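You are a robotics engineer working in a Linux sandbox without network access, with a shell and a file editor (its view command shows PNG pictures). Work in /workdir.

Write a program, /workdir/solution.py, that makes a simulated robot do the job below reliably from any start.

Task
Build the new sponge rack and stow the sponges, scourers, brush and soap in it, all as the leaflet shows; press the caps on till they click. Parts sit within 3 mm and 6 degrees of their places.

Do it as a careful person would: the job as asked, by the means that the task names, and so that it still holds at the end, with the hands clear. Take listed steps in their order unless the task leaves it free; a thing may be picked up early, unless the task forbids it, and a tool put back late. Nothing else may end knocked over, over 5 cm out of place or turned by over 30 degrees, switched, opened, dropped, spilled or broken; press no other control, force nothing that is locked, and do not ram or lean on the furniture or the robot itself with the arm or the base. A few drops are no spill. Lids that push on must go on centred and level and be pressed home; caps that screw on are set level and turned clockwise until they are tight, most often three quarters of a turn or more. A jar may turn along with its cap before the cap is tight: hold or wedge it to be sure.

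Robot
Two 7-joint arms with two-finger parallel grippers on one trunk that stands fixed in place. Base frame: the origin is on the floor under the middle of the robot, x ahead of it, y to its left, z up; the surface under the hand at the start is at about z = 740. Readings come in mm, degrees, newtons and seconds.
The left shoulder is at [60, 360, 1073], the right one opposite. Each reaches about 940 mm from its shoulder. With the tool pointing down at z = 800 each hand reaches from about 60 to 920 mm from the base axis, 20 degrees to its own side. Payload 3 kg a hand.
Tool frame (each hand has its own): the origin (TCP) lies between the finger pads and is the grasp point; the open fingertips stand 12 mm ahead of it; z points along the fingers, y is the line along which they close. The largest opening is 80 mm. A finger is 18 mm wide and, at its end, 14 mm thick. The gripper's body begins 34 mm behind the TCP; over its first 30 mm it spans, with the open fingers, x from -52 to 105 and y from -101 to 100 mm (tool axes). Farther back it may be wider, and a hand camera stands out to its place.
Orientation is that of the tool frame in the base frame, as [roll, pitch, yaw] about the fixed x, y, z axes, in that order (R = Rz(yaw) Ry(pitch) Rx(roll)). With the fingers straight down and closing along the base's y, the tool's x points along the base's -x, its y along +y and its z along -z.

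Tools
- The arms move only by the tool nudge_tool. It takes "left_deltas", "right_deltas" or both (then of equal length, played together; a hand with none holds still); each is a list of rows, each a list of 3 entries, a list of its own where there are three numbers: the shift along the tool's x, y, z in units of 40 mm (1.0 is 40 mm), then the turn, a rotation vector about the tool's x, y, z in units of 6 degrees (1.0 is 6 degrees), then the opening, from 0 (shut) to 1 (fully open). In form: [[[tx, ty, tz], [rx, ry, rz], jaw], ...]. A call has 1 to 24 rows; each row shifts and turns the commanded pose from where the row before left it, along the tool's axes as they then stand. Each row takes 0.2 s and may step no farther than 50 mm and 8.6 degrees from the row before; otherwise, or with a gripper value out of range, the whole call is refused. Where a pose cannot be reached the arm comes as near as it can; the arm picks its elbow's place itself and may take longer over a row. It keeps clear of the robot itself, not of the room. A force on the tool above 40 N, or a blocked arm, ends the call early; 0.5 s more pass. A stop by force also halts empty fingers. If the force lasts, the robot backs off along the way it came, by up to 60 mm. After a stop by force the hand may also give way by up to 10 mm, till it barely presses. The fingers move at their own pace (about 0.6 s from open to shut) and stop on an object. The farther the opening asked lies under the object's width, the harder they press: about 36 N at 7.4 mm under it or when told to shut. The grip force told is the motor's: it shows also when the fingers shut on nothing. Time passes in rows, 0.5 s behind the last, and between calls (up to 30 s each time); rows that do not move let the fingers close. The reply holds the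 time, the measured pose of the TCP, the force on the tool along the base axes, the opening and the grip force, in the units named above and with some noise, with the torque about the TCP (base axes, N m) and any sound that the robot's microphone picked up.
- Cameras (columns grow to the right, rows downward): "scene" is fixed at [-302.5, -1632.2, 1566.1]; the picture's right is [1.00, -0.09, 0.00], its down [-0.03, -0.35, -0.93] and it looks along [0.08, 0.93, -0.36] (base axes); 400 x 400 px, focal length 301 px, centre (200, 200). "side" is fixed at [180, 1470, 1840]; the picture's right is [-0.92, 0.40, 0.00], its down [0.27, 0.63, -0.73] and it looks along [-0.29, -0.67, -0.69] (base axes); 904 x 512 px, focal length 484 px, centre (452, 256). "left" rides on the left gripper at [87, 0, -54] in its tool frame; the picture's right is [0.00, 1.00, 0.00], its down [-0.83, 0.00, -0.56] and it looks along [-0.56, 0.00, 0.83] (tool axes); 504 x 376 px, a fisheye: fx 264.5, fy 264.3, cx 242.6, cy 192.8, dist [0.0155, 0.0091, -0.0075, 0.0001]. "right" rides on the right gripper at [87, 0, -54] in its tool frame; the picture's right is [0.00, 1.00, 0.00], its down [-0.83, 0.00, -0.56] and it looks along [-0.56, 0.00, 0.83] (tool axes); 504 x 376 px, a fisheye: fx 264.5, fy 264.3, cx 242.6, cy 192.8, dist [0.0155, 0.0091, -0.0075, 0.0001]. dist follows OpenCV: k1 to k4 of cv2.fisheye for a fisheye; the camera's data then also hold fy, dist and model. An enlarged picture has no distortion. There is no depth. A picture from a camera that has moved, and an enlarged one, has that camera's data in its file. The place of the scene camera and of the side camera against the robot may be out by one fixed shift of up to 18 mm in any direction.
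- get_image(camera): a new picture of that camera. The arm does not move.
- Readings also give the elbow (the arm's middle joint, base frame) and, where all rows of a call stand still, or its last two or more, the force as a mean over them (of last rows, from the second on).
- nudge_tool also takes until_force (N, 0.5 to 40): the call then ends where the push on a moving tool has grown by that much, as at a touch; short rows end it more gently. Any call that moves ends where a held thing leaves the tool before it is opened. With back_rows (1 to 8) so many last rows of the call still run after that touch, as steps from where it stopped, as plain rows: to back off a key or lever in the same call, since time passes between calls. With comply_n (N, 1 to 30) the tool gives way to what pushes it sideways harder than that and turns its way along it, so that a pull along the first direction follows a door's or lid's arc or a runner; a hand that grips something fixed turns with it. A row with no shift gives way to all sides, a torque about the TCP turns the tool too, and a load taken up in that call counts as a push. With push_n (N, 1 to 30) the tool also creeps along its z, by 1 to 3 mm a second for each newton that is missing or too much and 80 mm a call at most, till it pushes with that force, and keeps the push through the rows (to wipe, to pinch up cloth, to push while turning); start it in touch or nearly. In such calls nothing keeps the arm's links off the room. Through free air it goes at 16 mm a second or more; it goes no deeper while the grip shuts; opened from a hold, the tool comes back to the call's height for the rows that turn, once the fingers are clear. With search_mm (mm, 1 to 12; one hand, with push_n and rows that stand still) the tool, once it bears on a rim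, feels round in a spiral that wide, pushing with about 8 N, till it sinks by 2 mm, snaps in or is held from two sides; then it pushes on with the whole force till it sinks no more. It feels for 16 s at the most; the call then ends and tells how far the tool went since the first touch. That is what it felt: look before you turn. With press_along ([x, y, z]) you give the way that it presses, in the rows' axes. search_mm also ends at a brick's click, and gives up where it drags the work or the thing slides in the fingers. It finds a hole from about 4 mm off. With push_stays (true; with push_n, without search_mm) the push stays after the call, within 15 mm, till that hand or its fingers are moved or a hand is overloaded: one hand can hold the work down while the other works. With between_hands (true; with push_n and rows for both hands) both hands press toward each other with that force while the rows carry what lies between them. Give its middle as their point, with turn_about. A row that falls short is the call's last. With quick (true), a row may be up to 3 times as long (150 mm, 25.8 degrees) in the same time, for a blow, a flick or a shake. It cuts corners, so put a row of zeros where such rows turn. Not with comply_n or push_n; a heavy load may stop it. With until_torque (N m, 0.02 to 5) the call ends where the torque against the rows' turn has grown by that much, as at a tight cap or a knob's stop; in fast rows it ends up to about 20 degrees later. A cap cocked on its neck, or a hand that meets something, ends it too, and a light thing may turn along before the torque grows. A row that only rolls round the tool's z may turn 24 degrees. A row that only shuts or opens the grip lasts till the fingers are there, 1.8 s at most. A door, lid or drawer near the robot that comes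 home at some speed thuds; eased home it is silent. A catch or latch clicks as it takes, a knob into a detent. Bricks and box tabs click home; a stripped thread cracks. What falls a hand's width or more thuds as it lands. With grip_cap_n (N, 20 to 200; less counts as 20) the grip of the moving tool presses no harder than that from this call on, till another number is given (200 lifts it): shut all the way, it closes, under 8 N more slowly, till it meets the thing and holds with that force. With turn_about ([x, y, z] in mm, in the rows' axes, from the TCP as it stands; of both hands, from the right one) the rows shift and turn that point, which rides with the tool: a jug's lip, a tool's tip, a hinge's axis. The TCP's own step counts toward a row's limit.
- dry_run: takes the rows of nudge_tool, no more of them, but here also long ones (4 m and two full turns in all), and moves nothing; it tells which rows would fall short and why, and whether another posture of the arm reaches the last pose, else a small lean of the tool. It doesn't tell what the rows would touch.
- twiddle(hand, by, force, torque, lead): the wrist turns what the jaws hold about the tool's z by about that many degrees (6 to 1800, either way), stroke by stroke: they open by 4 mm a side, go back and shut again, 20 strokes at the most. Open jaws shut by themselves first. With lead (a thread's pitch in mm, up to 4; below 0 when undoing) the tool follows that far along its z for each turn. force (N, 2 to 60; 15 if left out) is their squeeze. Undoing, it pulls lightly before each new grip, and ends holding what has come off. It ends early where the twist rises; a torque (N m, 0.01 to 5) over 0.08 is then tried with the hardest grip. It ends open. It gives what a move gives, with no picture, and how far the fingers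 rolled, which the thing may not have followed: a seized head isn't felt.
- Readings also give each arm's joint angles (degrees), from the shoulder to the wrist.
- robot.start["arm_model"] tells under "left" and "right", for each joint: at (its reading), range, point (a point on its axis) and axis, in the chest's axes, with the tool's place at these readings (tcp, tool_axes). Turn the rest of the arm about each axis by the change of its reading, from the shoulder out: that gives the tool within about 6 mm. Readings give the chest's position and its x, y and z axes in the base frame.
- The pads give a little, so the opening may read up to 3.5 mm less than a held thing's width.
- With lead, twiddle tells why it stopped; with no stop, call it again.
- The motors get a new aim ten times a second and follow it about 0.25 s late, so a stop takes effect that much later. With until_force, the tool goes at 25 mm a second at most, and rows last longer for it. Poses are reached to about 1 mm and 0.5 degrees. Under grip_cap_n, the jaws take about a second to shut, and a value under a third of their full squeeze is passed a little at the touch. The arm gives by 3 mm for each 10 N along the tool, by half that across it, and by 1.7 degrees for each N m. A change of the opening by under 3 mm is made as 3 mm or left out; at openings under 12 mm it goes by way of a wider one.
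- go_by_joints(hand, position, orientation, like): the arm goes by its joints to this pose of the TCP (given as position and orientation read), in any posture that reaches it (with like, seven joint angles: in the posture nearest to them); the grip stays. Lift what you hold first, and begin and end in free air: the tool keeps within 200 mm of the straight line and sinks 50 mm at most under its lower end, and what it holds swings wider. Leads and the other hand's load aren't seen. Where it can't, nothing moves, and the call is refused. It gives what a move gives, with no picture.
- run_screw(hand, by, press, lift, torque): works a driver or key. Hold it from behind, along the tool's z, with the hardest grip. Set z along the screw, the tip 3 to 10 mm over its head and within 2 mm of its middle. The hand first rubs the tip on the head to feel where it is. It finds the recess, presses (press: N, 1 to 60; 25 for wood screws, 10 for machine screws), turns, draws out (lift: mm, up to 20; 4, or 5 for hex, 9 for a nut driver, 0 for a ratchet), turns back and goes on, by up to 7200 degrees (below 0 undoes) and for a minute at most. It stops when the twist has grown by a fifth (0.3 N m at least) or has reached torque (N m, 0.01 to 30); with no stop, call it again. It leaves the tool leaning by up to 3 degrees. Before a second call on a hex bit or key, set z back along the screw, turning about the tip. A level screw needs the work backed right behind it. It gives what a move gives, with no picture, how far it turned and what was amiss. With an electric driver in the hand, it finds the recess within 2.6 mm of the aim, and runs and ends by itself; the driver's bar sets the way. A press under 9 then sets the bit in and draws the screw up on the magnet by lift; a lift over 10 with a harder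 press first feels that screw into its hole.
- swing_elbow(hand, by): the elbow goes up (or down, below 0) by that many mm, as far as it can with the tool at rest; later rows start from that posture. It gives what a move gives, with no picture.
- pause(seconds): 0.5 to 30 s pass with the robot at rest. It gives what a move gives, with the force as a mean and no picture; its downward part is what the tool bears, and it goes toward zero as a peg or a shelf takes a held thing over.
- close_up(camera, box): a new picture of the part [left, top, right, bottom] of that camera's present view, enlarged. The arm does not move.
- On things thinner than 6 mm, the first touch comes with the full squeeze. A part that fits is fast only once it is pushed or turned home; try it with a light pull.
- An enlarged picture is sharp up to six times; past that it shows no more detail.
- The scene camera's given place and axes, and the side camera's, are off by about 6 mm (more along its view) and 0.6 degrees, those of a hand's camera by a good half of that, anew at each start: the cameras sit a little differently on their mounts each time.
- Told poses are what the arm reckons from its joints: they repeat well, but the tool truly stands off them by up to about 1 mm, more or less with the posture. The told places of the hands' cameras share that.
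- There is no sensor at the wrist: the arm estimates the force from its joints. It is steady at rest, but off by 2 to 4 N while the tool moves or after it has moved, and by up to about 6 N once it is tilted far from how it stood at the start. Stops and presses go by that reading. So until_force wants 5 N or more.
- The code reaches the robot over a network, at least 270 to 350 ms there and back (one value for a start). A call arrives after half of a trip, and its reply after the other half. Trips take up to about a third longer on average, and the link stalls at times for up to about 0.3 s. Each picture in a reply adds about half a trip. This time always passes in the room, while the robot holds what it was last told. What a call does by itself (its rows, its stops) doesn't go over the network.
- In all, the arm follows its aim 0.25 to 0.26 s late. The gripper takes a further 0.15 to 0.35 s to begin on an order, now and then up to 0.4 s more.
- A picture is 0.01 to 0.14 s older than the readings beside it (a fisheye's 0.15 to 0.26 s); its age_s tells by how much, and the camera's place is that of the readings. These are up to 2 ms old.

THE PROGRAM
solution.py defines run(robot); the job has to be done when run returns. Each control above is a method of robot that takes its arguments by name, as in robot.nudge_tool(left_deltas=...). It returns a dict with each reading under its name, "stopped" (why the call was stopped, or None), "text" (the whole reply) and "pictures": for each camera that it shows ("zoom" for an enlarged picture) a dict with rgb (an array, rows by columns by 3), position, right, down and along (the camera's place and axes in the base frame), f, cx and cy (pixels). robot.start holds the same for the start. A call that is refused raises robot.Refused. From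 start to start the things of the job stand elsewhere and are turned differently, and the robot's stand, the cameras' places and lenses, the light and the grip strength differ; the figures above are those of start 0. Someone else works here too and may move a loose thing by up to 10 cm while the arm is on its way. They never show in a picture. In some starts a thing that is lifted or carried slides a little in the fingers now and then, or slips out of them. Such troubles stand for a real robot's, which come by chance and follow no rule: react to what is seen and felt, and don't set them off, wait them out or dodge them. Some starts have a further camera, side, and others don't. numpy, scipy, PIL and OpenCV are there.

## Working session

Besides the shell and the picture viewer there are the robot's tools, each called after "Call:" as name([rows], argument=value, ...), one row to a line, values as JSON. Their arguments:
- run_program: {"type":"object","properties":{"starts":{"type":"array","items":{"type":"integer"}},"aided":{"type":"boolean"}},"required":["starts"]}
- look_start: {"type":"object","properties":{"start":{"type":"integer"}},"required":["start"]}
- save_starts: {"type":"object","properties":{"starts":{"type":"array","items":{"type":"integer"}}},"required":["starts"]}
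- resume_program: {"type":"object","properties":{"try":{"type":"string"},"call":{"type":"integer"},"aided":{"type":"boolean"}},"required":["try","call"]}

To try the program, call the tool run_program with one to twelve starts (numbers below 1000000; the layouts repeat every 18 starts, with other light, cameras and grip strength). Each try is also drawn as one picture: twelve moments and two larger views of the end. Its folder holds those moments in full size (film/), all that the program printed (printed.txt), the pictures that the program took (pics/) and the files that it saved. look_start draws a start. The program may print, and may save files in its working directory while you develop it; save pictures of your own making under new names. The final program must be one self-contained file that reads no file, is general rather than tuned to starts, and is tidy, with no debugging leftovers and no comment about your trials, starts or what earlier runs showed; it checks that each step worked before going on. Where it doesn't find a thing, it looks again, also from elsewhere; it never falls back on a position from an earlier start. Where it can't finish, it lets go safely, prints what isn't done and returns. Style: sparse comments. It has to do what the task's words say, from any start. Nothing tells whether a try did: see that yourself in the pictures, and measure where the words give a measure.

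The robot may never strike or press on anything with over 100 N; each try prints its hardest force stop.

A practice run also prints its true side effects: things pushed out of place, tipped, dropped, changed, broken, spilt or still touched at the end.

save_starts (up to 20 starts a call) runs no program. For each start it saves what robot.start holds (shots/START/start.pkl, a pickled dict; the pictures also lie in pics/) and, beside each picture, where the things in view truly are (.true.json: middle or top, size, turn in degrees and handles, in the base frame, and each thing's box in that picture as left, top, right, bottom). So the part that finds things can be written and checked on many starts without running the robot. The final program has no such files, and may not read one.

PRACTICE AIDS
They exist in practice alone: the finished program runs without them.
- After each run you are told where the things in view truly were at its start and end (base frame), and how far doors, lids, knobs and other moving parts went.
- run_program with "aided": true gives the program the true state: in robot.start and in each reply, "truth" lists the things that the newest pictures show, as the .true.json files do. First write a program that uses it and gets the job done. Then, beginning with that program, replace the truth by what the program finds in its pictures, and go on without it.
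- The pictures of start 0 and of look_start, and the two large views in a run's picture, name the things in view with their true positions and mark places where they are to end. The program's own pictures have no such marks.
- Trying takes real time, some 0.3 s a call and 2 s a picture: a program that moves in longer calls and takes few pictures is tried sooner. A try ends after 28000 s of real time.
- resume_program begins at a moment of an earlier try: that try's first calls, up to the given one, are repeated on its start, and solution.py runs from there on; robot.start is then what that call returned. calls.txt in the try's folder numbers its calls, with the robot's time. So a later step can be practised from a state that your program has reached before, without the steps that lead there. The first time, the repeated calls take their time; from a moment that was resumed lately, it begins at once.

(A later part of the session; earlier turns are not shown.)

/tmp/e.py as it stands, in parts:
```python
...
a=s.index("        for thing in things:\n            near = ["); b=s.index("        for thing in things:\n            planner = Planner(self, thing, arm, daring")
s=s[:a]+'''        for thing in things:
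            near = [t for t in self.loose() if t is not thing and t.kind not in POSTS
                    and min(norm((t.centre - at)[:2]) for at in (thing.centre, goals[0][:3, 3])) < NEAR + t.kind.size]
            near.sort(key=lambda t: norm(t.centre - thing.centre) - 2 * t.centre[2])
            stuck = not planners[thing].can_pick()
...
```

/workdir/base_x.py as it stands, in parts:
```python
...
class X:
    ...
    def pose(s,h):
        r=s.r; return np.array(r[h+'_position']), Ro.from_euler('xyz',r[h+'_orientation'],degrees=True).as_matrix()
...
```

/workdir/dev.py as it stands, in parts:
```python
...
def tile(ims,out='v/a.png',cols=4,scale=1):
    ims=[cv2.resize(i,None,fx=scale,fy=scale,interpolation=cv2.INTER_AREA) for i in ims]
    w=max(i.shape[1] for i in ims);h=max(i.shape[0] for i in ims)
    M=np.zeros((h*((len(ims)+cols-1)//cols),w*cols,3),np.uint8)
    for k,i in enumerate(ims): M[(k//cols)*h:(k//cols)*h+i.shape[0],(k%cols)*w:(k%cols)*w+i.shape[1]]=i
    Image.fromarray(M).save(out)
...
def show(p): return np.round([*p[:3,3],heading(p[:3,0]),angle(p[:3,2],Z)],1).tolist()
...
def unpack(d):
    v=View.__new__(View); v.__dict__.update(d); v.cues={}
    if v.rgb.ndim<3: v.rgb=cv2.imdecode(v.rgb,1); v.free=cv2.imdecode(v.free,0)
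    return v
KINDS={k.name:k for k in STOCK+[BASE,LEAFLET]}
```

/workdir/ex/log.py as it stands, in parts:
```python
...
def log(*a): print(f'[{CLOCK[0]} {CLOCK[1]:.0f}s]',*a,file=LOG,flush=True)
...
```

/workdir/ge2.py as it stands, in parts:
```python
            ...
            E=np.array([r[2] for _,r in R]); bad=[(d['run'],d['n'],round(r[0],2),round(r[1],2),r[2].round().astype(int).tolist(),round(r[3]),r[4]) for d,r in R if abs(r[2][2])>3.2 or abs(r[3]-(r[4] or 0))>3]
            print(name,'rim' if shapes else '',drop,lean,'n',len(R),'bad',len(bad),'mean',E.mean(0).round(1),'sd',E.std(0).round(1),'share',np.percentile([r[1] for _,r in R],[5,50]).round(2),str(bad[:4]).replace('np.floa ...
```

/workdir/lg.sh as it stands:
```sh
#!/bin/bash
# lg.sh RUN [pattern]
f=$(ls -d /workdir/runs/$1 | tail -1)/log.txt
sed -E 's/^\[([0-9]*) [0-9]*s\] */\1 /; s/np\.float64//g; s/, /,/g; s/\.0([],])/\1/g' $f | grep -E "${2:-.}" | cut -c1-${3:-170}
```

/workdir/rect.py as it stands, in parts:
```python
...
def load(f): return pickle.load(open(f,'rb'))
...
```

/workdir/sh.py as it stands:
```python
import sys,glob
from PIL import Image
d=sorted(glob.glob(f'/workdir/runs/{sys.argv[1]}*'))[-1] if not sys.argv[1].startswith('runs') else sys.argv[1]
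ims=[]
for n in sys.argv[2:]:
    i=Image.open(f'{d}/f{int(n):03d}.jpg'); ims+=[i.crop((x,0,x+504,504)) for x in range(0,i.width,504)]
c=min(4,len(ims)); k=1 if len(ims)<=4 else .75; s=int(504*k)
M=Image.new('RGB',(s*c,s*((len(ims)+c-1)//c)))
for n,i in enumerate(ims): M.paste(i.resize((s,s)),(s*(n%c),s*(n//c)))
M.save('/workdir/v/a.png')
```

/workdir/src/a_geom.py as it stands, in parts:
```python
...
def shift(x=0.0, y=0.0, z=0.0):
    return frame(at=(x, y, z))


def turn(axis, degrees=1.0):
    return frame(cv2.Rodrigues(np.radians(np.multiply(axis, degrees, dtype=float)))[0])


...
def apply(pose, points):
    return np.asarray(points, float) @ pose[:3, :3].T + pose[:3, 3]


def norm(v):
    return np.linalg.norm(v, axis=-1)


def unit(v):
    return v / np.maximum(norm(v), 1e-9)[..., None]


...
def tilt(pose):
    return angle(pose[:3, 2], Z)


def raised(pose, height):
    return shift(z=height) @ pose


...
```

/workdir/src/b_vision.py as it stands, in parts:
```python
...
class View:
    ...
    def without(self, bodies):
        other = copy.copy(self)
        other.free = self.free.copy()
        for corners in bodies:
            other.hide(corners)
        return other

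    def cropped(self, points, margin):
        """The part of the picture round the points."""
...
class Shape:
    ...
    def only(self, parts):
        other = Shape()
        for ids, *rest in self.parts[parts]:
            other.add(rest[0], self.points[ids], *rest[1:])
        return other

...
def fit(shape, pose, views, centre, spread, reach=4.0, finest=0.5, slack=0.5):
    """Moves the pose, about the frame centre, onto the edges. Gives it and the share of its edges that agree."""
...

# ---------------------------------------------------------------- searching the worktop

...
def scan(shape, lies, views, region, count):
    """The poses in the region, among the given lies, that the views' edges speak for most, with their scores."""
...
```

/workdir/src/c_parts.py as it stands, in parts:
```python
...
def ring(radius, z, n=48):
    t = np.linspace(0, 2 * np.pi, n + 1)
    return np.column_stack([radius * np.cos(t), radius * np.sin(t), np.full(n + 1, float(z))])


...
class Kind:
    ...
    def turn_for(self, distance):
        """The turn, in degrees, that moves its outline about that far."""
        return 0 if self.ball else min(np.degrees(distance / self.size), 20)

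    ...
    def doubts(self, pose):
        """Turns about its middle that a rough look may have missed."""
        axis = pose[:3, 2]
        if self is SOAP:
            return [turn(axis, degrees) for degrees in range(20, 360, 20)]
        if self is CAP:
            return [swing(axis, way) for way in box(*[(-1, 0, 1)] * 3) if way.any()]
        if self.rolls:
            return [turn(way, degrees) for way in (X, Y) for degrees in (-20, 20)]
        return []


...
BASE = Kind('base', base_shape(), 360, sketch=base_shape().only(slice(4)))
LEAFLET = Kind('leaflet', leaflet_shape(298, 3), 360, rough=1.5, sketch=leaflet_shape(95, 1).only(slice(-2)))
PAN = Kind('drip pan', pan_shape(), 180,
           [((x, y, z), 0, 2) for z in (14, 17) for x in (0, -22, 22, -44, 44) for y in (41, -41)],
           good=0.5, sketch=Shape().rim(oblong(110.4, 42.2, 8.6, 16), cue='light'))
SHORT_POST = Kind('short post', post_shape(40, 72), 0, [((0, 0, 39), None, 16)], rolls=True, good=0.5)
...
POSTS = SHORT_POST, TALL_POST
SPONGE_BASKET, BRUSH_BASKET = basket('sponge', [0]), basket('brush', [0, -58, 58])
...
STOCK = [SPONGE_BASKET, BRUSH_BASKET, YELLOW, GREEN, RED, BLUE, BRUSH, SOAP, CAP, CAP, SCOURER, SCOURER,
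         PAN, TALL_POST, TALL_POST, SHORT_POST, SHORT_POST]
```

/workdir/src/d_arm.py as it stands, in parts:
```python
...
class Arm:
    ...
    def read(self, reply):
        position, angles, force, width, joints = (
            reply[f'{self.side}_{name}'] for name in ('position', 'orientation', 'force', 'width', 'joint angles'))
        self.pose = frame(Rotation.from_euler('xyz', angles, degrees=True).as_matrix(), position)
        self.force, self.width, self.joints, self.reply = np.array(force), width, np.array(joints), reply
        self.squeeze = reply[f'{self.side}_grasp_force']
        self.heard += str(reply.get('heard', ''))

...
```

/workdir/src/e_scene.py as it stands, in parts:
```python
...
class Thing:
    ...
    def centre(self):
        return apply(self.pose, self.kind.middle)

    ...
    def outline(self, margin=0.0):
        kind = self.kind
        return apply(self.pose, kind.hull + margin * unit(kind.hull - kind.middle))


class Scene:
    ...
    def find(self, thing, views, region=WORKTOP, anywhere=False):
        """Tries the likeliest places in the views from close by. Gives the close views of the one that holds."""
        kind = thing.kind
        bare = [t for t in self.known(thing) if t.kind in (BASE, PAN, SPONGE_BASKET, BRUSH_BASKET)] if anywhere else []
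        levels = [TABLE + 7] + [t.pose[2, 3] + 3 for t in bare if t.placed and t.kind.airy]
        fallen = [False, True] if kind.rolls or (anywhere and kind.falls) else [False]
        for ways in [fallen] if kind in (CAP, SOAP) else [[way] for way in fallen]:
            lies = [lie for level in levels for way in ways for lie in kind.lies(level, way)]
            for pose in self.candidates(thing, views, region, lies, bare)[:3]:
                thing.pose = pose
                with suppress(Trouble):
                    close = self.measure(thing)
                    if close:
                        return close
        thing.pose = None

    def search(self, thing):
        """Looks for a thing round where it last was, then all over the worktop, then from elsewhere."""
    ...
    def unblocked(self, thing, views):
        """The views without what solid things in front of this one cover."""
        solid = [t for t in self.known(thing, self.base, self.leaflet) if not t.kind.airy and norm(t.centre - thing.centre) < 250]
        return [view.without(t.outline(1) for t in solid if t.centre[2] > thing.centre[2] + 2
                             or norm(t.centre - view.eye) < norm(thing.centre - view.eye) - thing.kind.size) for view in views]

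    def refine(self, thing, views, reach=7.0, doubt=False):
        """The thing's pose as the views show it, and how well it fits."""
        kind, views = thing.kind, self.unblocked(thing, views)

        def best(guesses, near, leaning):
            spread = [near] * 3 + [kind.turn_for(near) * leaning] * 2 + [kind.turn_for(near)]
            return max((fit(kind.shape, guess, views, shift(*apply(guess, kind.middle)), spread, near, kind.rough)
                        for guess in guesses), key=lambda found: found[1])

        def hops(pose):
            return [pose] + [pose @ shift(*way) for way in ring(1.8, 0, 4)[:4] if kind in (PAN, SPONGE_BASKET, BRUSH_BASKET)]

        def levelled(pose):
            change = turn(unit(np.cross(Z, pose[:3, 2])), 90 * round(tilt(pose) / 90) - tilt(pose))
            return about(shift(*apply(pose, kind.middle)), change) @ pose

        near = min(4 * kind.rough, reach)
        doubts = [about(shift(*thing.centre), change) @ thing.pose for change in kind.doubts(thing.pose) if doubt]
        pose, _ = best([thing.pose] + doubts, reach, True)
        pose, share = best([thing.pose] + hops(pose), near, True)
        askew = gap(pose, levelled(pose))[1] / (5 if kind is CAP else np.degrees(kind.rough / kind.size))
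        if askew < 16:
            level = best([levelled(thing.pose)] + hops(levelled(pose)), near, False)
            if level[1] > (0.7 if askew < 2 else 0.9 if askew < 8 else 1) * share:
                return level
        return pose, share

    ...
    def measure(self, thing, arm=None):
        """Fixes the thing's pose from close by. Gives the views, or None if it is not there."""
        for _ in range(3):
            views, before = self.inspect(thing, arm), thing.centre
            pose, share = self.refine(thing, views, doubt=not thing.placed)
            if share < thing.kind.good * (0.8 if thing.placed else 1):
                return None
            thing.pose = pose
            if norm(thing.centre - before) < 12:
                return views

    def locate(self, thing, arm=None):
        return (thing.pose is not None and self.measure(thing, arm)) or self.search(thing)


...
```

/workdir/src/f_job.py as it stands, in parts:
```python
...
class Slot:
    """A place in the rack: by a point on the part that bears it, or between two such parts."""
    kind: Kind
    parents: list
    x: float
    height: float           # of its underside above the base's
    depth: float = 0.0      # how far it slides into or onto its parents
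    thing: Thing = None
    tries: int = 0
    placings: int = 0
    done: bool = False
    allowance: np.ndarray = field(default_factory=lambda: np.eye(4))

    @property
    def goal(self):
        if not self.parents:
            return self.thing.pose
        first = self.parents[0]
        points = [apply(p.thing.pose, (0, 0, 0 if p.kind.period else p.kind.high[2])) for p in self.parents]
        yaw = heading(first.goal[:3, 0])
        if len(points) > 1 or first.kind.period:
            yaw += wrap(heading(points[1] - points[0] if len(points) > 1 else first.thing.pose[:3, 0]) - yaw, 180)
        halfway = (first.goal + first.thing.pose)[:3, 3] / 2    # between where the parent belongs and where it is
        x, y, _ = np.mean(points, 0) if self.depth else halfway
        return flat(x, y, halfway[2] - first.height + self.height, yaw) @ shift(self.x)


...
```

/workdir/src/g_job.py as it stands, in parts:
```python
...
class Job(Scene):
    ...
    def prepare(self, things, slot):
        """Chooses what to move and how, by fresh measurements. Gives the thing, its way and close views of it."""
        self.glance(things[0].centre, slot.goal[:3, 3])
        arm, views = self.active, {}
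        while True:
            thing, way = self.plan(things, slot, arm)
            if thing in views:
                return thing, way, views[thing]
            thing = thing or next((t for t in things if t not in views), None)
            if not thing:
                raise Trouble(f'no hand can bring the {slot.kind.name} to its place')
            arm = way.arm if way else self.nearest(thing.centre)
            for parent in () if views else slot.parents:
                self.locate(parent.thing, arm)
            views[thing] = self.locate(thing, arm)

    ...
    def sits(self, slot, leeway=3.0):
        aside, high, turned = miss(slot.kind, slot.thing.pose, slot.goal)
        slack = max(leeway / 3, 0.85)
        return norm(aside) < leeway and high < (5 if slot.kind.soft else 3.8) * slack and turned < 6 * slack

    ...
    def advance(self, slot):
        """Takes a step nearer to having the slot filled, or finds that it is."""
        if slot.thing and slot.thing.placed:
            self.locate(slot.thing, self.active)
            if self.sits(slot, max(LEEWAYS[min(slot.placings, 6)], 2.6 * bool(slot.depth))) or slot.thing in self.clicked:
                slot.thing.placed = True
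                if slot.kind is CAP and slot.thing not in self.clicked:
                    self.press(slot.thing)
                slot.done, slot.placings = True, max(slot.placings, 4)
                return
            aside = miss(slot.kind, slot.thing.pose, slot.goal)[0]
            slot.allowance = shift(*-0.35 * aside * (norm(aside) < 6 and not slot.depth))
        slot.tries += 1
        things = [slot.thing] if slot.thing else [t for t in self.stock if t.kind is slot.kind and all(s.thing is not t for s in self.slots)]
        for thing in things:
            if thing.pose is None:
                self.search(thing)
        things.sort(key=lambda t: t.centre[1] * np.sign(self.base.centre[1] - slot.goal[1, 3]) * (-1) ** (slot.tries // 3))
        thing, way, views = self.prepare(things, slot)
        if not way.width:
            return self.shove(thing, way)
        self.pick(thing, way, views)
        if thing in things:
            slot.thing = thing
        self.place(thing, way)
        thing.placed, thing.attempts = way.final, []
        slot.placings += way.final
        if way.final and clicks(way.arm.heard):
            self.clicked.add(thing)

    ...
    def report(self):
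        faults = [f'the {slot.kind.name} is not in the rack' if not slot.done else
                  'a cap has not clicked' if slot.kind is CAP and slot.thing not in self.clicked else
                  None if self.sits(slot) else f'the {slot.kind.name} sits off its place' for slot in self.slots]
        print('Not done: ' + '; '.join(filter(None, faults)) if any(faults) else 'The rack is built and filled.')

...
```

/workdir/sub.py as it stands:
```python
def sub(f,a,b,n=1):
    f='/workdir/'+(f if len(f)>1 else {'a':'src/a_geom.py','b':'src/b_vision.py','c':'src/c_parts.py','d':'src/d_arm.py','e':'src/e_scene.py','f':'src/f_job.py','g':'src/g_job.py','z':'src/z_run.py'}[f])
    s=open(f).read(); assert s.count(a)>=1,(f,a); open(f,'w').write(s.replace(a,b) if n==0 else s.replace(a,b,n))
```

```bash
cd /workdir && python - <<'E'
import pickle,numpy as np
D=pickle.load(open('/tmp/ch.pkl','rb'))
D.sort(key=lambda d:d[4]-np.mean(d[5]))
k=0
for d in D[75:]:
    if d[6][4]<1 and d[6][0]>505 and 'short' in d[2]: continue
    k+=1
    if k<45 or (d[6][4]>1 and 'post' in d[2]): print(d[0].replace('_start','_'),d[1],d[2],d[3],'%.2f'%d[4],'ch %.2f'%np.mean(d[5]),'d %.2f'%(d[4]-np.mean(d[5])),np.round(d[6]).astype(int)[[0,1,2,4]])
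E
python sh.py 024_start48 47 75 164
```

```text
024_48 110 short post 0.49 0.49 ch 0.31 d 0.18 [511 436 754  25]
023_8 244 tall post 0.84 0.33 ch 0.14 d 0.18 [525 334 798   0]
022_8 237 short post 0.66 0.49 ch 0.30 d 0.20 [526 333 745   2]
024_48 155 short post 0.52 0.53 ch 0.33 d 0.20 [319 528 748  77]
024_46 166 short post 0.44 0.44 ch 0.24 d 0.20 [518 379 745   3]
024_37 294 short post 0.66 0.63 ch 0.42 d 0.21 [572 110 790  88]
024_37 273 tall post 0.66 0.66 ch 0.45 d 0.21 [560  58 781  23]
024_37 225 tall post 0.43 0.44 ch 0.22 d 0.21 [427 247 743  90]
023_21 244 tall post 0.69 0.52 ch 0.30 d 0.21 [568 127 800   0]
024_48 186 short post 0.55 0.54 ch 0.32 d 0.22 [339 613 746  14]
024_48 200 short post 0.62 0.61 ch 0.39 d 0.22 [399 606 763 104]
024_36 205 short post 0.52 0.52 ch 0.29 d 0.22 [566 277 746   4]
024_37 302 short post 0.63 0.63 ch 0.41 d 0.22 [573 109 791  90]
022_14 205 tall post 0.68 0.52 ch 0.29 d 0.23 [583  16 800   0]
023_17 220 tall post 0.75 0.55 ch 0.32 d 0.23 [531 241 800   0]
022_8 295 tall post 0.7 0.54 ch 0.31 d 0.23 [525  65 799   0]
022_13 221 tall post 0.68 0.50 ch 0.26 d 0.23 [632 -21 800   0]
024_48 154 short post 0.42 0.42 ch 0.18 d 0.24 [455 359 754  90]
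023_34 204 tall post 0.74 0.55 ch 0.31 d 0.24 [516 227 800   0]
024_37 281 tall post 0.71 0.72 ch 0.47 d 0.24 [560  74 776   3]
024_36 215 short post 0.52 0.52 ch 0.27 d 0.25 [566 278 746   4]
024_43 242 short post 0.51 0.52 ch 0.26 d 0.26 [579  16 746   4]
024_37 214 short post 0.41 0.41 ch 0.14 d 0.27 [614 -88 742  83]
024_37 216 short post 0.37 0.36 ch 0.09 d 0.27 [399   2 763 104]
022_24 220 tall post 0.8 0.59 ch 0.32 d 0.27 [520 244 799   0]
022_13 215 tall post 0.71 0.51 ch 0.24 d 0.27 [633 -21 800   0]
024_37 187 short post 0.5 0.49 ch 0.22 d 0.27 [531 -33 746   4]
024_48 102 short post 0.44 0.44 ch 0.16 d 0.28 [400 347 746  24]
024_48 84 short post 0.47 0.48 ch 0.19 d 0.28 [406 350 744  15]
024_38 235 tall post 0.52 0.52 ch 0.23 d 0.28 [571   8 800   0]
024_48 65 short post 0.52 0.52 ch 0.24 d 0.29 [406 343 747   9]
023_29 235 tall post 0.72 0.53 ch 0.24 d 0.29 [606 343 800   0]
024_48 47 short post 0.5 0.50 ch 0.21 d 0.29 [404 343 745  12]
022_8 311 tall post 0.72 0.55 ch 0.26 d 0.29 [525  65 799   0]
022_23 234 tall post 0.69 0.50 ch 0.21 d 0.29 [560 280 800   0]
024_48 85 short post 0.48 0.48 ch 0.18 d 0.30 [405 350 745  12]
024_48 133 short post 0.57 0.57 ch 0.26 d 0.30 [403 339 746  25]
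022_14 13 tall post 0.65 0.66 ch 0.35 d 0.30 [462 262 749   0]
024_45 245 tall post 0.56 0.56 ch 0.25 d 0.31 [511 347 800   0]
022_24 232 tall post 0.75 0.55 ch 0.25 d 0.31 [525 -24 800   0]
023_8 256 tall post 0.82 0.61 ch 0.30 d 0.31 [525  66 799   0]
022_13 180 tall post 0.75 0.55 ch 0.24 d 0.31 [627 247 800   0]
024_40 267 tall post 0.61 0.61 ch 0.30 d 0.31 [570 224 799   0]
024_48 55 short post 0.52 0.52 ch 0.21 d 0.31 [404 342 744  13]
024_48 93 short post 0.57 0.58 ch 0.26 d 0.32 [405 345 745   6]
024_48 75 short post 0.59 0.59 ch 0.26 d 0.33 [405 345 746   6]
024_48 122 short post 0.63 0.64 ch 0.28 d 0.35 [405 344 747   6]
023_19 91 short post 0.64 0.64 ch 0.25 d 0.39 [394 121 753  88]
023_19 156 short post 0.8 0.76 ch 0.31 d 0.45 [392 120 756  90]
023_19 169 short post 0.77 0.77 ch 0.28 d 0.48 [392 121 756  90]
023_19 104 short post 0.79 0.76 ch 0.27 d 0.50 [393 120 756  90]
023_19 117 short post 0.81 0.78 ch 0.27 d 0.50 [393 121 756  90]
023_19 130 short post 0.83 0.78 ch 0.28 d 0.50 [393 121 756  90]
023_19 182 short post 0.82 0.79 ch 0.28 d 0.51 [393 121 756  90]
023_19 143 short post 0.82 0.82 ch 0.31 d 0.51 [392 121 756  90]
023_21 211 tall post 0.82 0.81 ch 0.28 d 0.53 [453 150 770  98]
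```

View /workdir/v/a.png

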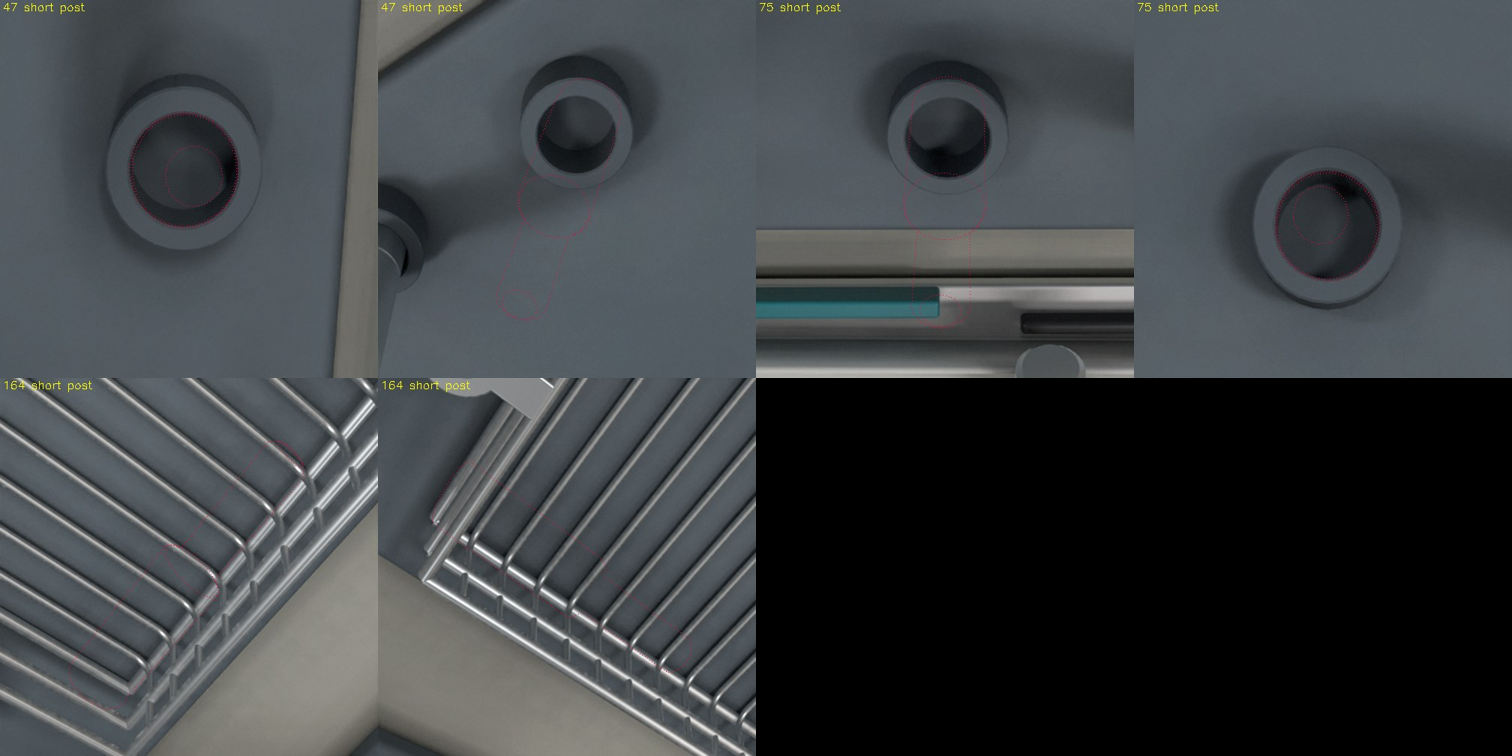

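```bash
cd /workdir && cat > t30.py <<'E'
from dev import *
import re
D=[]
for r in sorted(glob.glob('runs/02[234]*')):
    if not os.path.exists(r+'/log.txt'): continue
    L=open(r+'/log.txt').read().split('\n'); stock=True
    for l,nxt in zip(L,L[1:]):
        if 'STOCK' in l: stock=False
        m=re.search(r'refine (.*?) \[.*?\] (\d\.\d\d) .* f(\d+)$',l)
        if not m or float(m[2])<0.36 or m[1]=='base': continue
        n=int(m[3]); name,pose,_,views=load(f'{r}/f{n:03d}.pkl')
        if len(views)!=2 or not os.path.exists(f'{r}/t{n:03d}.pkl'): continue
        kind=KINDS[name]; mid=apply(pose,kind.middle)
        T=load(f'{r}/t{n:03d}.pkl'); T=T['things'] if isinstance(T,dict) else T
        true=any(name.split()[-1] in t['name'] and norm(np.array(t['centre'])-mid)<8 for t in T)
        if true and not stock and tilt(pose)<6: continue
        views=[unpack(v) for v in views]
        def sh(p,v): return fit(kind.shape,p,[v],shift(*apply(p,kind.middle)),[0.3]*3+[0]*3,2*kind.rough,kind.rough)[1]
        d=[(sh(pose,v),np.mean([sh(shift(*v.pose[:3,:3]@w)@pose,v) for w in ring(7*kind.rough,0,5)[:5]])) for v in views]
        D.append((r[5:],n,name,float(m[2]),true,d,show(pose)))
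pickle.dump(D,open('/tmp/ch.pkl','wb')); print(len(D))
E
time python t30.py; cat > t31.py <<'E'
import pickle,numpy as np
D=pickle.load(open('/tmp/ch.pkl','rb'))
f=lambda d:min(a-b for a,b in d[5])
def s(d): return '%s:%d %.2f(%.2f,t%d)'%(d[0].replace('_start','_')[1:],d[1],f(d),d[3],d[6][4])
for name in sorted({d[2] for d in D}):
    T=sorted([d for d in D if d[2]==name and d[4]],key=f); F=sorted([d for d in D if d[2]==name and not d[4]],key=f)[::-1]
    print(name,len(T),'TRUE',' '.join(map(s,T[:7 if 'post' in name else 3])),'\n    FALSE',len(F),' '.join(map(s,F[:10] if name!='cap' else F[-6:])))
E
python t31.py
```

```text
709
blue sponge 26 TRUE 23_15:5 0.50(0.80,t0) 24_40:210 0.52(0.81,t11) 23_17:5 0.53(0.85,t0) 
    FALSE 0 
brush 33 TRUE 24_37:6 0.42(0.70,t16) 23_34:255 0.45(0.72,t18) 24_48:6 0.50(0.69,t18) 
    FALSE 0 
brush basket 53 TRUE 24_48:18 0.21(0.76,t0) 22_24:1 0.21(0.62,t0) 22_14:18 0.22(0.70,t0) 
    FALSE 0 
cap 0 TRUE  
    FALSE 191 22_23:253 0.33(0.79,t0) 22_15:9 0.33(0.65,t0) 24_43:323 0.32(0.79,t0) 22_13:210 0.31(0.80,t0) 24_48:8 0.30(0.68,t0) 22_24:233 0.30(0.75,t0)
drip pan 24 TRUE 22_15:12 0.04(0.80,t0) 23_34:12 0.33(0.75,t0) 23_15:12 0.37(0.96,t0) 
    FALSE 3 22_15:58 0.52(0.98,t0) 22_15:69 0.48(0.96,t0) 22_15:121 0.48(0.96,t0)
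green sponge 26 TRUE 24_46:3 0.50(0.79,t0) 24_40:3 0.58(0.83,t0) 24_43:177 0.59(0.86,t9) 
    FALSE 0 
red sponge 28 TRUE 22_24:4 0.48(0.83,t0) 23_17:4 0.51(0.83,t0) 23_15:4 0.53(0.85,t0) 
    FALSE 1 22_15:4 0.80(0.98,t0)
scourer 47 TRUE 23_30:11 0.31(0.58,t0) 24_48:11 0.39(0.64,t0) 24_46:10 0.59(0.79,t0) 
    FALSE 1 22_15:10 0.80(0.96,t0)
short post 56 TRUE 23_19:91 0.14(0.64,t88) 23_19:169 0.32(0.77,t90) 24_46:15 0.33(0.64,t0) 24_43:15 0.37(0.71,t0) 23_19:143 0.37(0.82,t90) 23_19:156 0.38(0.80,t90) 22_14:15 0.39(0.74,t0) 
    FALSE 51 24_48:200 0.22(0.62,t104) 24_37:216 0.22(0.37,t104) 24_37:214 0.19(0.41,t83) 24_48:172 0.18(0.51,t90) 24_48:186 0.17(0.55,t14) 24_37:294 0.16(0.66,t87) 24_37:302 0.15(0.63,t90) 24_48:155 0.15(0.52,t77) 24_48:122 0.15(0.63,t6) 24_48:174 0.15(0.54,t90)
soap 25 TRUE 23_34:264 0.42(0.64,t90) 23_34:7 0.44(0.65,t90) 24_37:7 0.47(0.68,t0) 
    FALSE 0 
sponge basket 48 TRUE 23_15:17 0.18(0.68,t0) 22_23:17 0.18(0.72,t0) 23_34:17 0.21(0.70,t0) 
    FALSE 0 
tall post 49 TRUE 23_34:13 0.25(0.63,t0) 22_14:14 0.28(0.67,t0) 24_40:13 0.29(0.57,t0) 22_23:14 0.32(0.68,t0) 24_36:14 0.33(0.70,t0) 22_14:13 0.34(0.65,t0) 24_36:13 0.35(0.69,t0) 
    FALSE 23 24_37:281 0.20(0.71,t3) 24_37:225 0.17(0.43,t90) 24_37:273 0.16(0.66,t22) 24_37:259 0.13(0.59,t0) 24_37:267 0.13(0.60,t0) 24_37:289 0.12(0.68,t0) 24_37:309 0.11(0.64,t0) 24_37:303 0.10(0.66,t0) 24_37:209 0.09(0.56,t13) 24_37:224 0.09(0.36,t4)
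yellow sponge 24 TRUE 24_45:2 0.46(0.82,t0) 24_46:2 0.49(0.88,t0) 22_14:2 0.50(0.87,t0) 
    FALSE 0 
real	1m53.907s
user	1m51.806s
sys	0m0.936s
```

```bash
cd /workdir && ls runs/024_start48/survey* runs/024_start37/survey* ; ./lg.sh 024_start48 'cand' 170 | awk '$1>280' | head -20; python - <<'E'
from dev import *
for r,ns in ('024_start48',range(47,200,9)),('024_start37',(200,214)):
  for n in ns:
    T=load(f'runs/{r}/t{n:03d}.pkl'); T=T['things'] if isinstance(T,dict) else T
    o=[(t['name'],t['centre'],t.get('yaw'),t.get('tilt')) for t in T if 'post' in t['name'] and (t.get('tilt') or 0)>20]
    if o: print(r,n,o); break
E
python sh.py 024_start48 57; cp v/a.png v/b.png; python sh.py 024_start37 200; python -c "
from dev import *
tile([np.array(Image.open(f)) for f in ('v/b.png','v/a.png')],cols=2)"
```

```text
runs/024_start37/survey.pkl
runs/024_start48/survey.pkl
runs/024_start48/survey1.pkl
287 cand short post [[405.7,344.8,747.2,0.7,5],[456.6,443.8,747.4,-0.1,1.5],[406.3,395.8,747.1,-0.2,2.9]] 1s
360 cand short post [[405.4,345.2,749.1,-1.1,1.2],[325.7,506.7,747,-0.6,1.1],[440.2,494.6,747.3,0.2,3]] 1s
399 cand short post [[405.3,346.3,748.2,-0.9,0.7],[455.5,447,747.1,0.6,8.7],[400.5,391.8,747.4,-0,4.2]] 1s
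412 cand short post [[402.7,268.7,759.8,-4.1,98.1],[276.5,515.9,749.9,80.6,80.2],[405.8,337.4,754.9,-171.5,90.7]] 1s
425 cand short post [[506,438,744.8,-0.5,7.5],[459.1,258,746.5,0.2,8.1],[405.3,346.3,748.2,-0.9,0.7]] 1s
471 cand short post [[408.4,340.5,748,-0.7,5.9],[402.7,390.6,746,-0.8,0.7],[407.6,260.3,747.3,0.4,7.6]] 1s
485 cand short post [[400.3,387.1,763.1,151.8,103.9],[410.2,431.4,759.2,-13.4,96],[409.1,333.5,756.6,-170.5,92.6]] 1s
500 cand short post [[408.4,340.5,748,-0.7,5.9],[501.8,428.4,746.4,-0,2.6],[460.8,350.6,746.7,0.1,7.2]] 1s
514 cand short post [[453.6,355,755,99.5,93.7],[476.5,413.5,753.2,84.7,84.2],[400.3,387.1,763.1,151.8,103.9]] 1s
598 cand short post [[409.5,252.4,748.5,-1.9,11.8],[404.5,344.3,746.9,-0.7,4.4],[423.9,-90,747.3,1.4,3.5]] 8s
616 cand short post [[358.1,139.9,753.3,94.9,93.3],[410.2,219.1,764.1,-14,103.8]] 13s
627 cand short post [[506,432.7,743.9,0.2,2.2],[506.3,166.6,743.4,-0.6,3.1],[404.5,344.3,746.9,-0.7,4.4]] 8s
707 cand short post [[408.3,346.3,747.2,0.1,3.2],[402.5,389.9,747.3,-0.6,0.4],[401.3,184.4,747,-0,1.4]] 1s
721 cand short post [[409.1,333.5,757.6,-170.5,95.7],[398.3,388.6,763.3,149.7,104.5],[410,429,757.8,-13.8,94.1]] 1s
740 cand short post [[408.3,346.3,747.2,0.1,3.2],[460.4,350.5,746.4,0.7,6.3],[402.5,389.9,747.3,-0.6,0.4]] 1s
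755 cand short post [[453.5,354.2,753.7,100.3,91.4],[317.3,525,758.6,86.4,97.8],[409.1,333.5,757.6,-170.5,95.7]] 1s
853 cand short post [[338.3,603.8,747.5,-0.5,2.5],[437.5,600.5,745.5,0.1,5.6],[408.2,349.1,746.6,-0.8,8.1]] 1s
893 cand short post [[336.3,610.3,746.2,0.2,1],[354.1,611.6,747.1,0.4,2],[406.3,603.7,746.3,0.2,2.6]] 1s
905 cand short post [[399.4,604.2,754.2,-98.7,88.6],[415.8,598.9,754.4,-103.4,89.9],[362.9,677.7,756.9,-93.6,95]] 1s
024_start48 47 [('short post', [491.0, 369.0, 765.0], -92.0, 105)]
024_start37 200 [('tall post', [628.0, -9.0, 772.0], -69.0, 62)]
```

View /workdir/v/a.png

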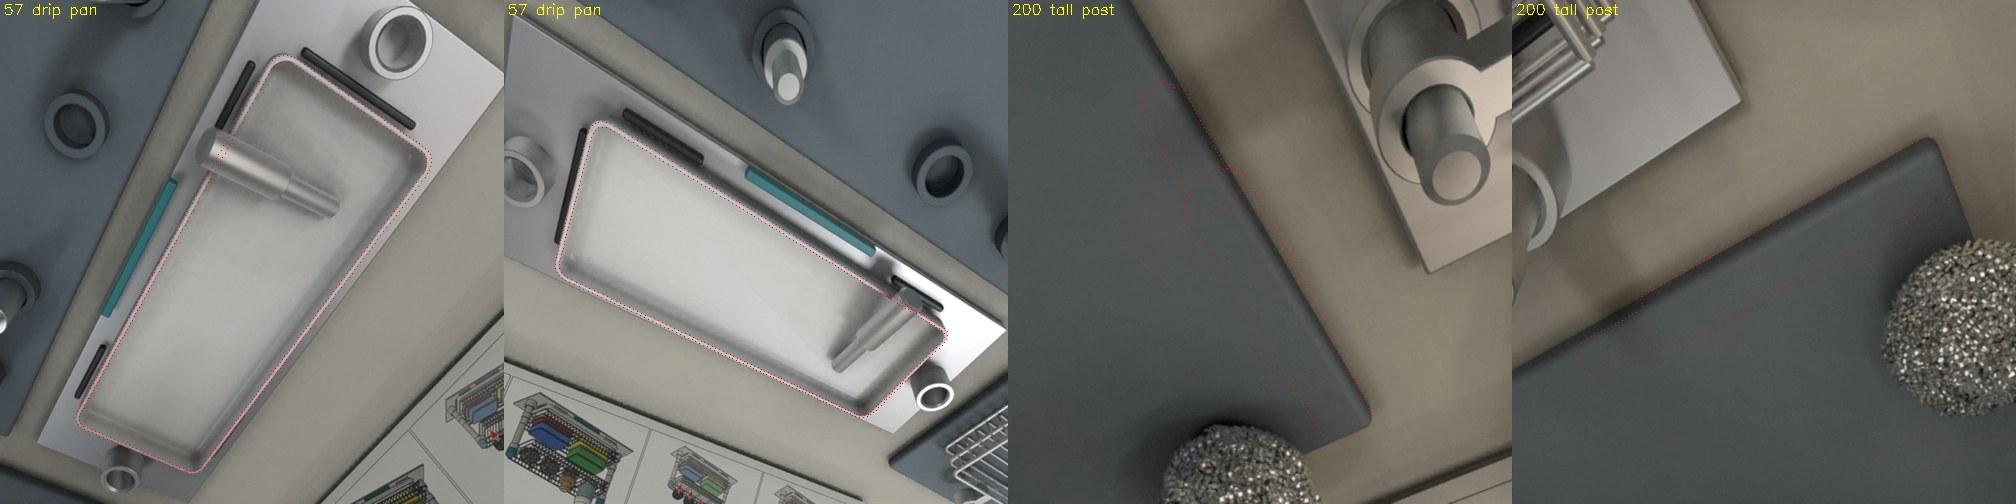

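```bash
cd /workdir && cat ex/restore.py; ls runs/024_start48/state*.pkl | tr '\n' ' '; cat > t32.py <<'E'
from dev import *
r='runs/024_start48'
st=load(r+'/'+sys.argv[1]); things=[Thing(k,p,pl) for k,(p,pl) in zip([BASE,LEAFLET]+STOCK,st['things'])]
views=[unpack(v) for v in load(r+'/survey1.pkl')['views']]
print([(t.kind.name,show(t.pose)) for t in things[-2:]])
kind=SHORT_POST; true=np.array([491,369,765.])
hid=[t for t in things if t.kind not in (BASE,PAN,SPONGE_BASKET,BRUSH_BASKET) and not (t.kind is kind and norm(t.centre[:2]-[405,345])<20)]
views=[v.without(t.outline(4) for t in hid) for v in views]
lies=kind.lies(747,True)
t0=time.time(); C=scan(kind.sketch,lies,views,np.array([441,370])+[[-170],[170]],40); print(time.time()-t0)
for i,(g,score) in enumerate(C):
    near=[v.cropped(apply(g,kind.hull),30) for v in views]
    pose,share=fit(kind.shape,g,near,shift(*apply(g,kind.middle)),[8,8,5]+[kind.turn_for(12)]*3,9,0.9,1.0)
    def sh(p): return fit(kind.shape,p,near,shift(*apply(p,kind.middle)),[0.3]*3+[0]*3,1.5,0.9)[1]
    ch=np.mean([sh(shift(*w)@pose) for w in ring(5,0,3)[:3]])
    print(i,'%.2f %.2f ch %.2f'%(score,share,ch),np.round(apply(pose,kind.middle)),round(tilt(pose)),'TRUE' if norm(apply(pose,kind.middle)-true)<15 else '')
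print(time.time()-t0)
E
python t32.py state368.pkl 2>&1 | tail -50 || true
```

```text
def restore(robot,st):
    S=Job.__new__(Job); S.arms=[Arm.__new__(Arm) for _ in range(2)]; S.left,S.right=S.arms
    for a,d,l in zip(S.arms,st['arms'],st['lens']): a.__dict__.update(d); a.lens=l; a.robot=robot; a.reply={}
    S.base,S.leaflet,S.stock=Thing(BASE),Thing(LEAFLET),[Thing(k) for k in STOCK]
    for t,(p,pl) in zip([S.base,S.leaflet]+S.stock,st['things']): t.pose,t.placed=p,pl
    S.mats,S.fixed=st['mats'],st['fixed']; S.clearings=st.get('clearings',6); bad=[k for k,m in enumerate(S.mats) if m[1].max()>200]; S.mats=[m for k,m in enumerate(S.mats) if k not in bad]; S.fixed=[m for k,m in enumerate(S.fixed) if k not in bad]; S.active=getattr(S,st['active']); S.hold=None
    S.clicked={S.stock[k] for k in st['clicked']}; S.steps=leaflet_steps(S.base); S.slots=sum(S.steps,[])
    for l,(k,n,d) in zip(S.slots,st['slots']): l.thing,l.tries,l.done=(None if k is None else S.stock[k]),n,d
    for l,a in zip(S.slots,st.get('allow',[])): l.allowance=a
    for l,a in zip(S.slots,st.get('placings',[])): l.placings=a
    return S
runs/024_start48/state193.pkl runs/024_start48/state233.pkl runs/024_start48/state237.pkl runs/024_start48/state291.pkl runs/024_start48/state309.pkl runs/024_start48/state314.pkl runs/024_start48/state334.pkl runs/024_start48/state369.pkl runs/024_start48/state444.pkl runs/024_start48/state654.pkl runs/024_start48/state680.pkl runs/024_start48/state771.pkl runs/024_start48/state792.pkl runs/024_start48/state821.pkl runs/024_start48/state869.pkl Traceback (most recent call last):
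  File "/workdir/t32.py", line 3, in <module>
    st=load(r+'/'+sys.argv[1]); things=[Thing(k,p,pl) for k,(p,pl) in zip([BASE,LEAFLET]+STOCK,st['things'])]
  File "/workdir/dev.py", line 5, in load
    def load(f): return pickle.load(open(f,'rb'))
                                    ~~~~^^^^^^^^
FileNotFoundError: [Errno 2] No such file or directory: 'runs/024_start48/state368.pkl'
```

```bash
cd /workdir && python t32.py state369.pkl 2>&1 | awk 'NR<16 || /TRUE/ || NF==1'
```

```text
[('short post', [405.0, 345.3, 745.8, -0.9, 6.4]), ('short post', [406.1, 254.9, 749.6, 0.0, 0.0])]
1.6526868343353271
0 1.59 0.50 ch 0.33 [488. 367. 754.] 92 TRUE
1 1.47 0.37 ch 0.22 [526. 415. 753.] 94 
2 1.46 0.45 ch 0.29 [503. 411. 750.] 92 
3 1.44 0.36 ch 0.24 [545. 238. 753.] 80 
4 1.37 0.40 ch 0.25 [554. 490. 755.] 83 
5 1.31 0.20 ch 0.14 [414. 408. 753.] 92 
6 1.29 0.41 ch 0.23 [493. 381. 756.] 92 
7 1.28 0.36 ch 0.24 [466. 227. 751.] 95 
8 1.25 0.38 ch 0.21 [552. 282. 754.] 85 
9 1.20 0.37 ch 0.27 [487. 420. 754.] 94 
10 1.20 0.35 ch 0.29 [467. 378. 755.] 99 
11 1.16 0.41 ch 0.32 [459. 411. 753.] 81 
12 1.13 0.21 ch 0.15 [401. 393. 756.] 98 
11.11649751663208
```

```bash
cd /workdir && cat > p.py <<'E'
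from sub import sub
sub('e','''            if share < thing.kind.good * (0.8 if thing.placed else 1):
                return None
''','''            if share < thing.kind.good * (0.8 if thing.placed else 1):
                return None
            if thing.kind in POSTS and not thing.placed and min(prominence(thing.kind.shape, pose, view) for view in views) < 0.19:
                return None
''')
sub('b','''# ---------------------------------------------------------------- searching the worktop''','''def prominence(shape, pose, view):
    """How much better the shape fits there than just beside: among wires, a colourless outline fits anywhere."""
    poses = [pose] + [shift(*view.pose[:3, :3] @ way) @ pose for way in ring(3.5, 0, 5)[:5]]
    shares = [fit(shape, tried, [view], tried, [0.3, 0.3, 0.3, 0, 0, 0], 1.0)[1] for tried in poses]
    return shares[0] - np.mean(shares[1:])


# ---------------------------------------------------------------- searching the worktop''')
sub('e','''        kind, views = thing.kind, self.unblocked(thing, views)

''','''        kind, views = thing.kind, self.unblocked(thing, views)
        shape = kind.shape.only(slice(-1)) if thing.placed and kind in POSTS else kind.shape    # a basket may hide the shoulder

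''')
sub('e','''            return max((fit(kind.shape, guess, views, shift''','''            return max((fit(shape, guess, views, shift''')
sub('e','''        fallen = [False, True] if kind.rolls or (anywhere and kind.falls) else [False]
''','''        fallen = [True] if anywhere and kind in POSTS else [False, True] if kind.rolls or (anywhere and kind.falls) else [False]
''')
sub('c','''            return [turn(way, degrees) for way in (X, Y) for degrees in (-20, 20)]
''','''            props = (-30, -15, 15, 30) if abs(axis[2]) < 0.7 else ()
            return ([turn(way, degrees) for way in (X, Y) for degrees in (-20, 20)]
                    + [raised(turn(unit(np.cross(Z, axis)), degrees), self.size * abs(degrees) / 60) for degrees in props])
''')
sub('g','''                self.locate(parent.thing, arm)
''','''                if not self.measure(parent.thing, arm) and slot is self.slots[0]:
                    self.search(self.base)
''')
sub('g','''                slot.done, slot.placings = True, max(slot.placings, 4)
''','''                slot.done, slot.placings, slot.true = True, max(slot.placings, 4), self.sits(slot)
''')
sub('g','''None if self.sits(slot) else''','''None if slot.true else''')
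sub('f','''    done: bool = False
''','''    done: bool = False
    true: bool = False      # it sits within the job's limits
''')
E
python p.py; cat > t33.py <<'E'
from dev import *
import re
R=[]
for r in sorted(glob.glob('runs/02[234]*')):
    if not os.path.exists(r+'/log.txt'): continue
    stock=True
    for l in open(r+'/log.txt'):
        if 'STOCK' in l: stock=False
        m=re.search(r'refine (\w+ post) \[.*?\] (\d\.\d\d) .* f(\d+)$',l)
        if not m or stock or float(m[2])<0.5: continue
        n=int(m[3]); name,pose,_,views=load(f'{r}/f{n:03d}.pkl')
        if len(views)!=2 or tilt(pose)>1 or pose[0,3]>500 or pose[2,3]>755: continue
        R.append((round(min(prominence(KINDS[name].shape,pose,unpack(v)) for v in views),2),r[5:],n,m[2]))
R.sort(); print(len(R),str(R[:8]).replace('np.float64',''))
E
python t33.py; for s in 43 46; do ./lg.sh 024_start$s 'TROUB|INJECT|overload|40 N|blocked|above' 200; done
```

```text
88 [((0.29), '024_start36', 231, '0.75'), ((0.31), '022_start14', 174, '0.68'), ((0.32), '023_start29', 74, '0.69'), ((0.32), '023_start29', 204, '0.72'), ((0.33), '023_start34', 72, '0.65'), ((0.33), '024_start36', 56, '0.62'), ((0.34), '022_start14', 69, '0.75'), ((0.34), '022_start23', 79, '0.69')]
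0 INJECT plan ['short post','blue sponge','brush']
267 INJECT drop short post [489.6,209.4,795.9,-1.5,0.4]
269 TROUBLE in advance injected drop
482 TROUBLE in pick the yellow sponge is no longer where it was
729 INJECT drop blue sponge [570.5,-75.7,864.3,89.5,0.4]
731 TROUBLE in advance injected drop
826 left in row 1 (left hand): the force on the tool passed its limit at 40 N (th  [445.6,242.6,827.8] [0,-0.2,0.9] 15.7
1124 INJECT drop brush [376.7,-201.2,792.5,4.4,0.2]
1126 TROUBLE in advance injected drop
0 INJECT plan ['tall post','green sponge','cap']
232 right in row 1 (right hand): the force on the tool passed its limit at 40 N (t  [268.1,227.8,766.7] [-1.2,-1.3,-0.8] 2.8
499 INJECT drop green sponge [502.6,-90.5,794.7,88.6,0.2]
501 TROUBLE in advance injected drop
635 INJECT drop tall post [450.5,364.5,834.5,-0.6,0.1]
637 TROUBLE in advance injected drop
812 INJECT drop cap [283,64.5,783.7,1.4,0.1]
814 TROUBLE in advance injected drop
```

```bash
cd /workdir && j(){ awk -v a=$2 -v b=$3 '$1>=a && $1<=b {print $1,$4,$5,$6,$7,$8,$9,$17,$18,$19,$20,$21}' runs/$1/joints.txt; }; j 024_start43 820 832; ./lg.sh 024_start43 . 150 | awk '$1>=816 && $1<=832'; j 024_start46 226 238;  ./lg.sh 024_start46 . 150 | awk '$1>=215 && $1<=238'; grep -l "limit at 40" runs/0[12]*/log.txt | tr '\n' ' '
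```

```text
820 [445.3, 242.6, 889.1] [180.0, 0.1, 163.4] [-0.4, -1.0, 0.0] 35.8 0.1
821 [445.3, 242.6, 889.1] [180.0, 0.1, 163.4] [-0.3, -0.9, 0.0] 35.8 0.0
823 [445.3, 242.6, 889.1] [180.0, 0.1, 163.4] [-0.4, -0.9, -0.1] 35.8 0.1
824 [445.4, 242.4, 827.8] [179.9, 0.1, 163.4] [1.5, 0.0, -0.1] 35.8 0.1
826 [445.6, 242.6, 827.8] [179.9, 0.1, 163.4] [0.0, -0.2, 0.9] 15.7 9.3
827 [445.5, 242.6, 827.9] [179.9, 0.2, 163.4] [0.3, -0.7, -0.1] 15.7 19.9
828 [445.5, 242.2, 831.9] [179.9, 0.2, 163.4] [-1.5, -0.8, -1.6] 15.4 20.2
829 [445.5, 242.2, 831.8] [179.9, 0.2, 163.4] [-1.5, -0.9, -1.8] 15.4 34.1
830 [445.3, 241.5, 872.7] [179.9, 0.2, 163.4] [0.1, -1.1, -1.2] 15.4 34.2
832 [574.4, 283.0, 930.7] [-179.9, -0.2, 165.1] [0.7, -1.3, 0.2] 15.1 34.2
818 refine tall post [444.5,242.8,747.8,-1.8,0] 0.74 [-0.6,-1.3,-0.2] f230
818 plan tall post left  slant 0->0 yaw -17->-15 grip [-0,0,79] open 36 22 goal [574.6,283.7,799.4,0.1,0] 0.1s
822 refine tall post [444.8,243,749,-1.7,0] 0.75 [0.2,0.2,1.2] f231
822 refine tall post [444.6,242.9,748.6,-1.7,0] 0.75 [-0.2,-0.2,-0.4] f232
825 fit tall post 0.78 [0.8,0.3,0.1] [0,-0,-0] f233
826 left in row 1 (left hand): the force on the tool passed its limit at 40 N (th  [445.6,242.6,827.8] [0,-0.2,0.9] 15.7
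830 picked width 15.4 34.2
831 TRUE tall post in tool [0.5,0.4,23.7] est [0.3,0,25.1] -90.0 1
831 grip tall post [0.7] best 0.70 [0,0.1,-0.2] [0.1,-0,-0] f234
226 [268.8, 227.0, 871.7] [-179.8, 0.1, 84.9] [-0.9, -1.5, 0.7] 9.0 0.0
227 [268.1, 227.2, 810.5] [-179.8, 0.1, 84.9] [0.1, -2.0, 0.7] 9.0 0.1
229 [268.5, 228.1, 811.8] [-179.8, 0.1, 84.9] [0.1, -3.1, -0.4] 9.0 0.0
230 [268.4, 227.6, 766.3] [-179.8, 0.1, 84.9] [-0.3, -1.4, 0.6] 9.0 0.5
232 [268.1, 227.8, 766.7] [-179.9, 0.1, 84.9] [-1.2, -1.3, -0.8] 2.8 2.7
233 [268.1, 227.8, 766.7] [-179.8, 0.1, 84.9] [-0.9, -1.0, -1.1] 2.5 19.8
234 [268.6, 227.9, 770.2] [-179.8, 0.1, 84.9] [-1.0, -1.9, -2.9] 2.5 19.6
235 [268.5, 228.0, 770.0] [-179.8, 0.1, 84.9] [-0.8, -1.9, -2.9] 2.2 42.8
236 [268.5, 228.2, 811.3] [-179.8, 0.1, 84.9] [-2.1, -0.1, -0.1] 2.2 42.8
238 [482.7, 253.2, 907.5] [180.0, 0.2, -50.8] [-2.2, -1.3, 0.7] 2.2 43.2
218 refine base [511.4,246.7,739.3,-91.7,0] 0.56 [-0.5,0.1,0.8] f28
220 rearrange right [6,32,66,114,-35,57,30]
222 rearranged right [53,-6,14,121,1,65,6]
224 refine drip pan [310.5,223.6,748.7,84.8,0] 0.93 [-1.6,-0.1,-0.1] f29
224 plan drip pan right  slant 0->0 yaw -95->88 grip [0,41,17] open 10 8 goal [511.4,246.7,746.3,-91.7,0] 0.5s
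228 refine drip pan [311.4,224.6,749.3,84.9,0] 0.87 [0.9,0.9,0.6] f30
228 refine drip pan [310.8,224.1,749.3,84.9,0] 0.85 [-0.6,-0.5,0] f31
231 fit drip pan 0.83 [0.3,0.4,0.1] [-0,0,-0.1] f32
232 right in row 1 (right hand): the force on the tool passed its limit at 40 N (t  [268.1,227.8,766.7] [-1.2,-1.3,-0.8] 2.8
236 picked width 2.2 42.8
237 TRUE drip pan in tool [-0.6,40.7,9.2] est [0.8,41,8.9] -95.0 0
237 grip drip pan [0.75] best 0.75 [0.1,-0.3,-0.3] [-0.3,0,-0.4] f33
runs/019_start11/log.txt runs/019_start12/log.txt runs/021_start8/log.txt runs/022_start15/log.txt runs/022_start22/log.txt runs/022_start8/log.txt runs/023_start8/log.txt runs/024_start43/log.txt runs/024_start46/log.txt 
```

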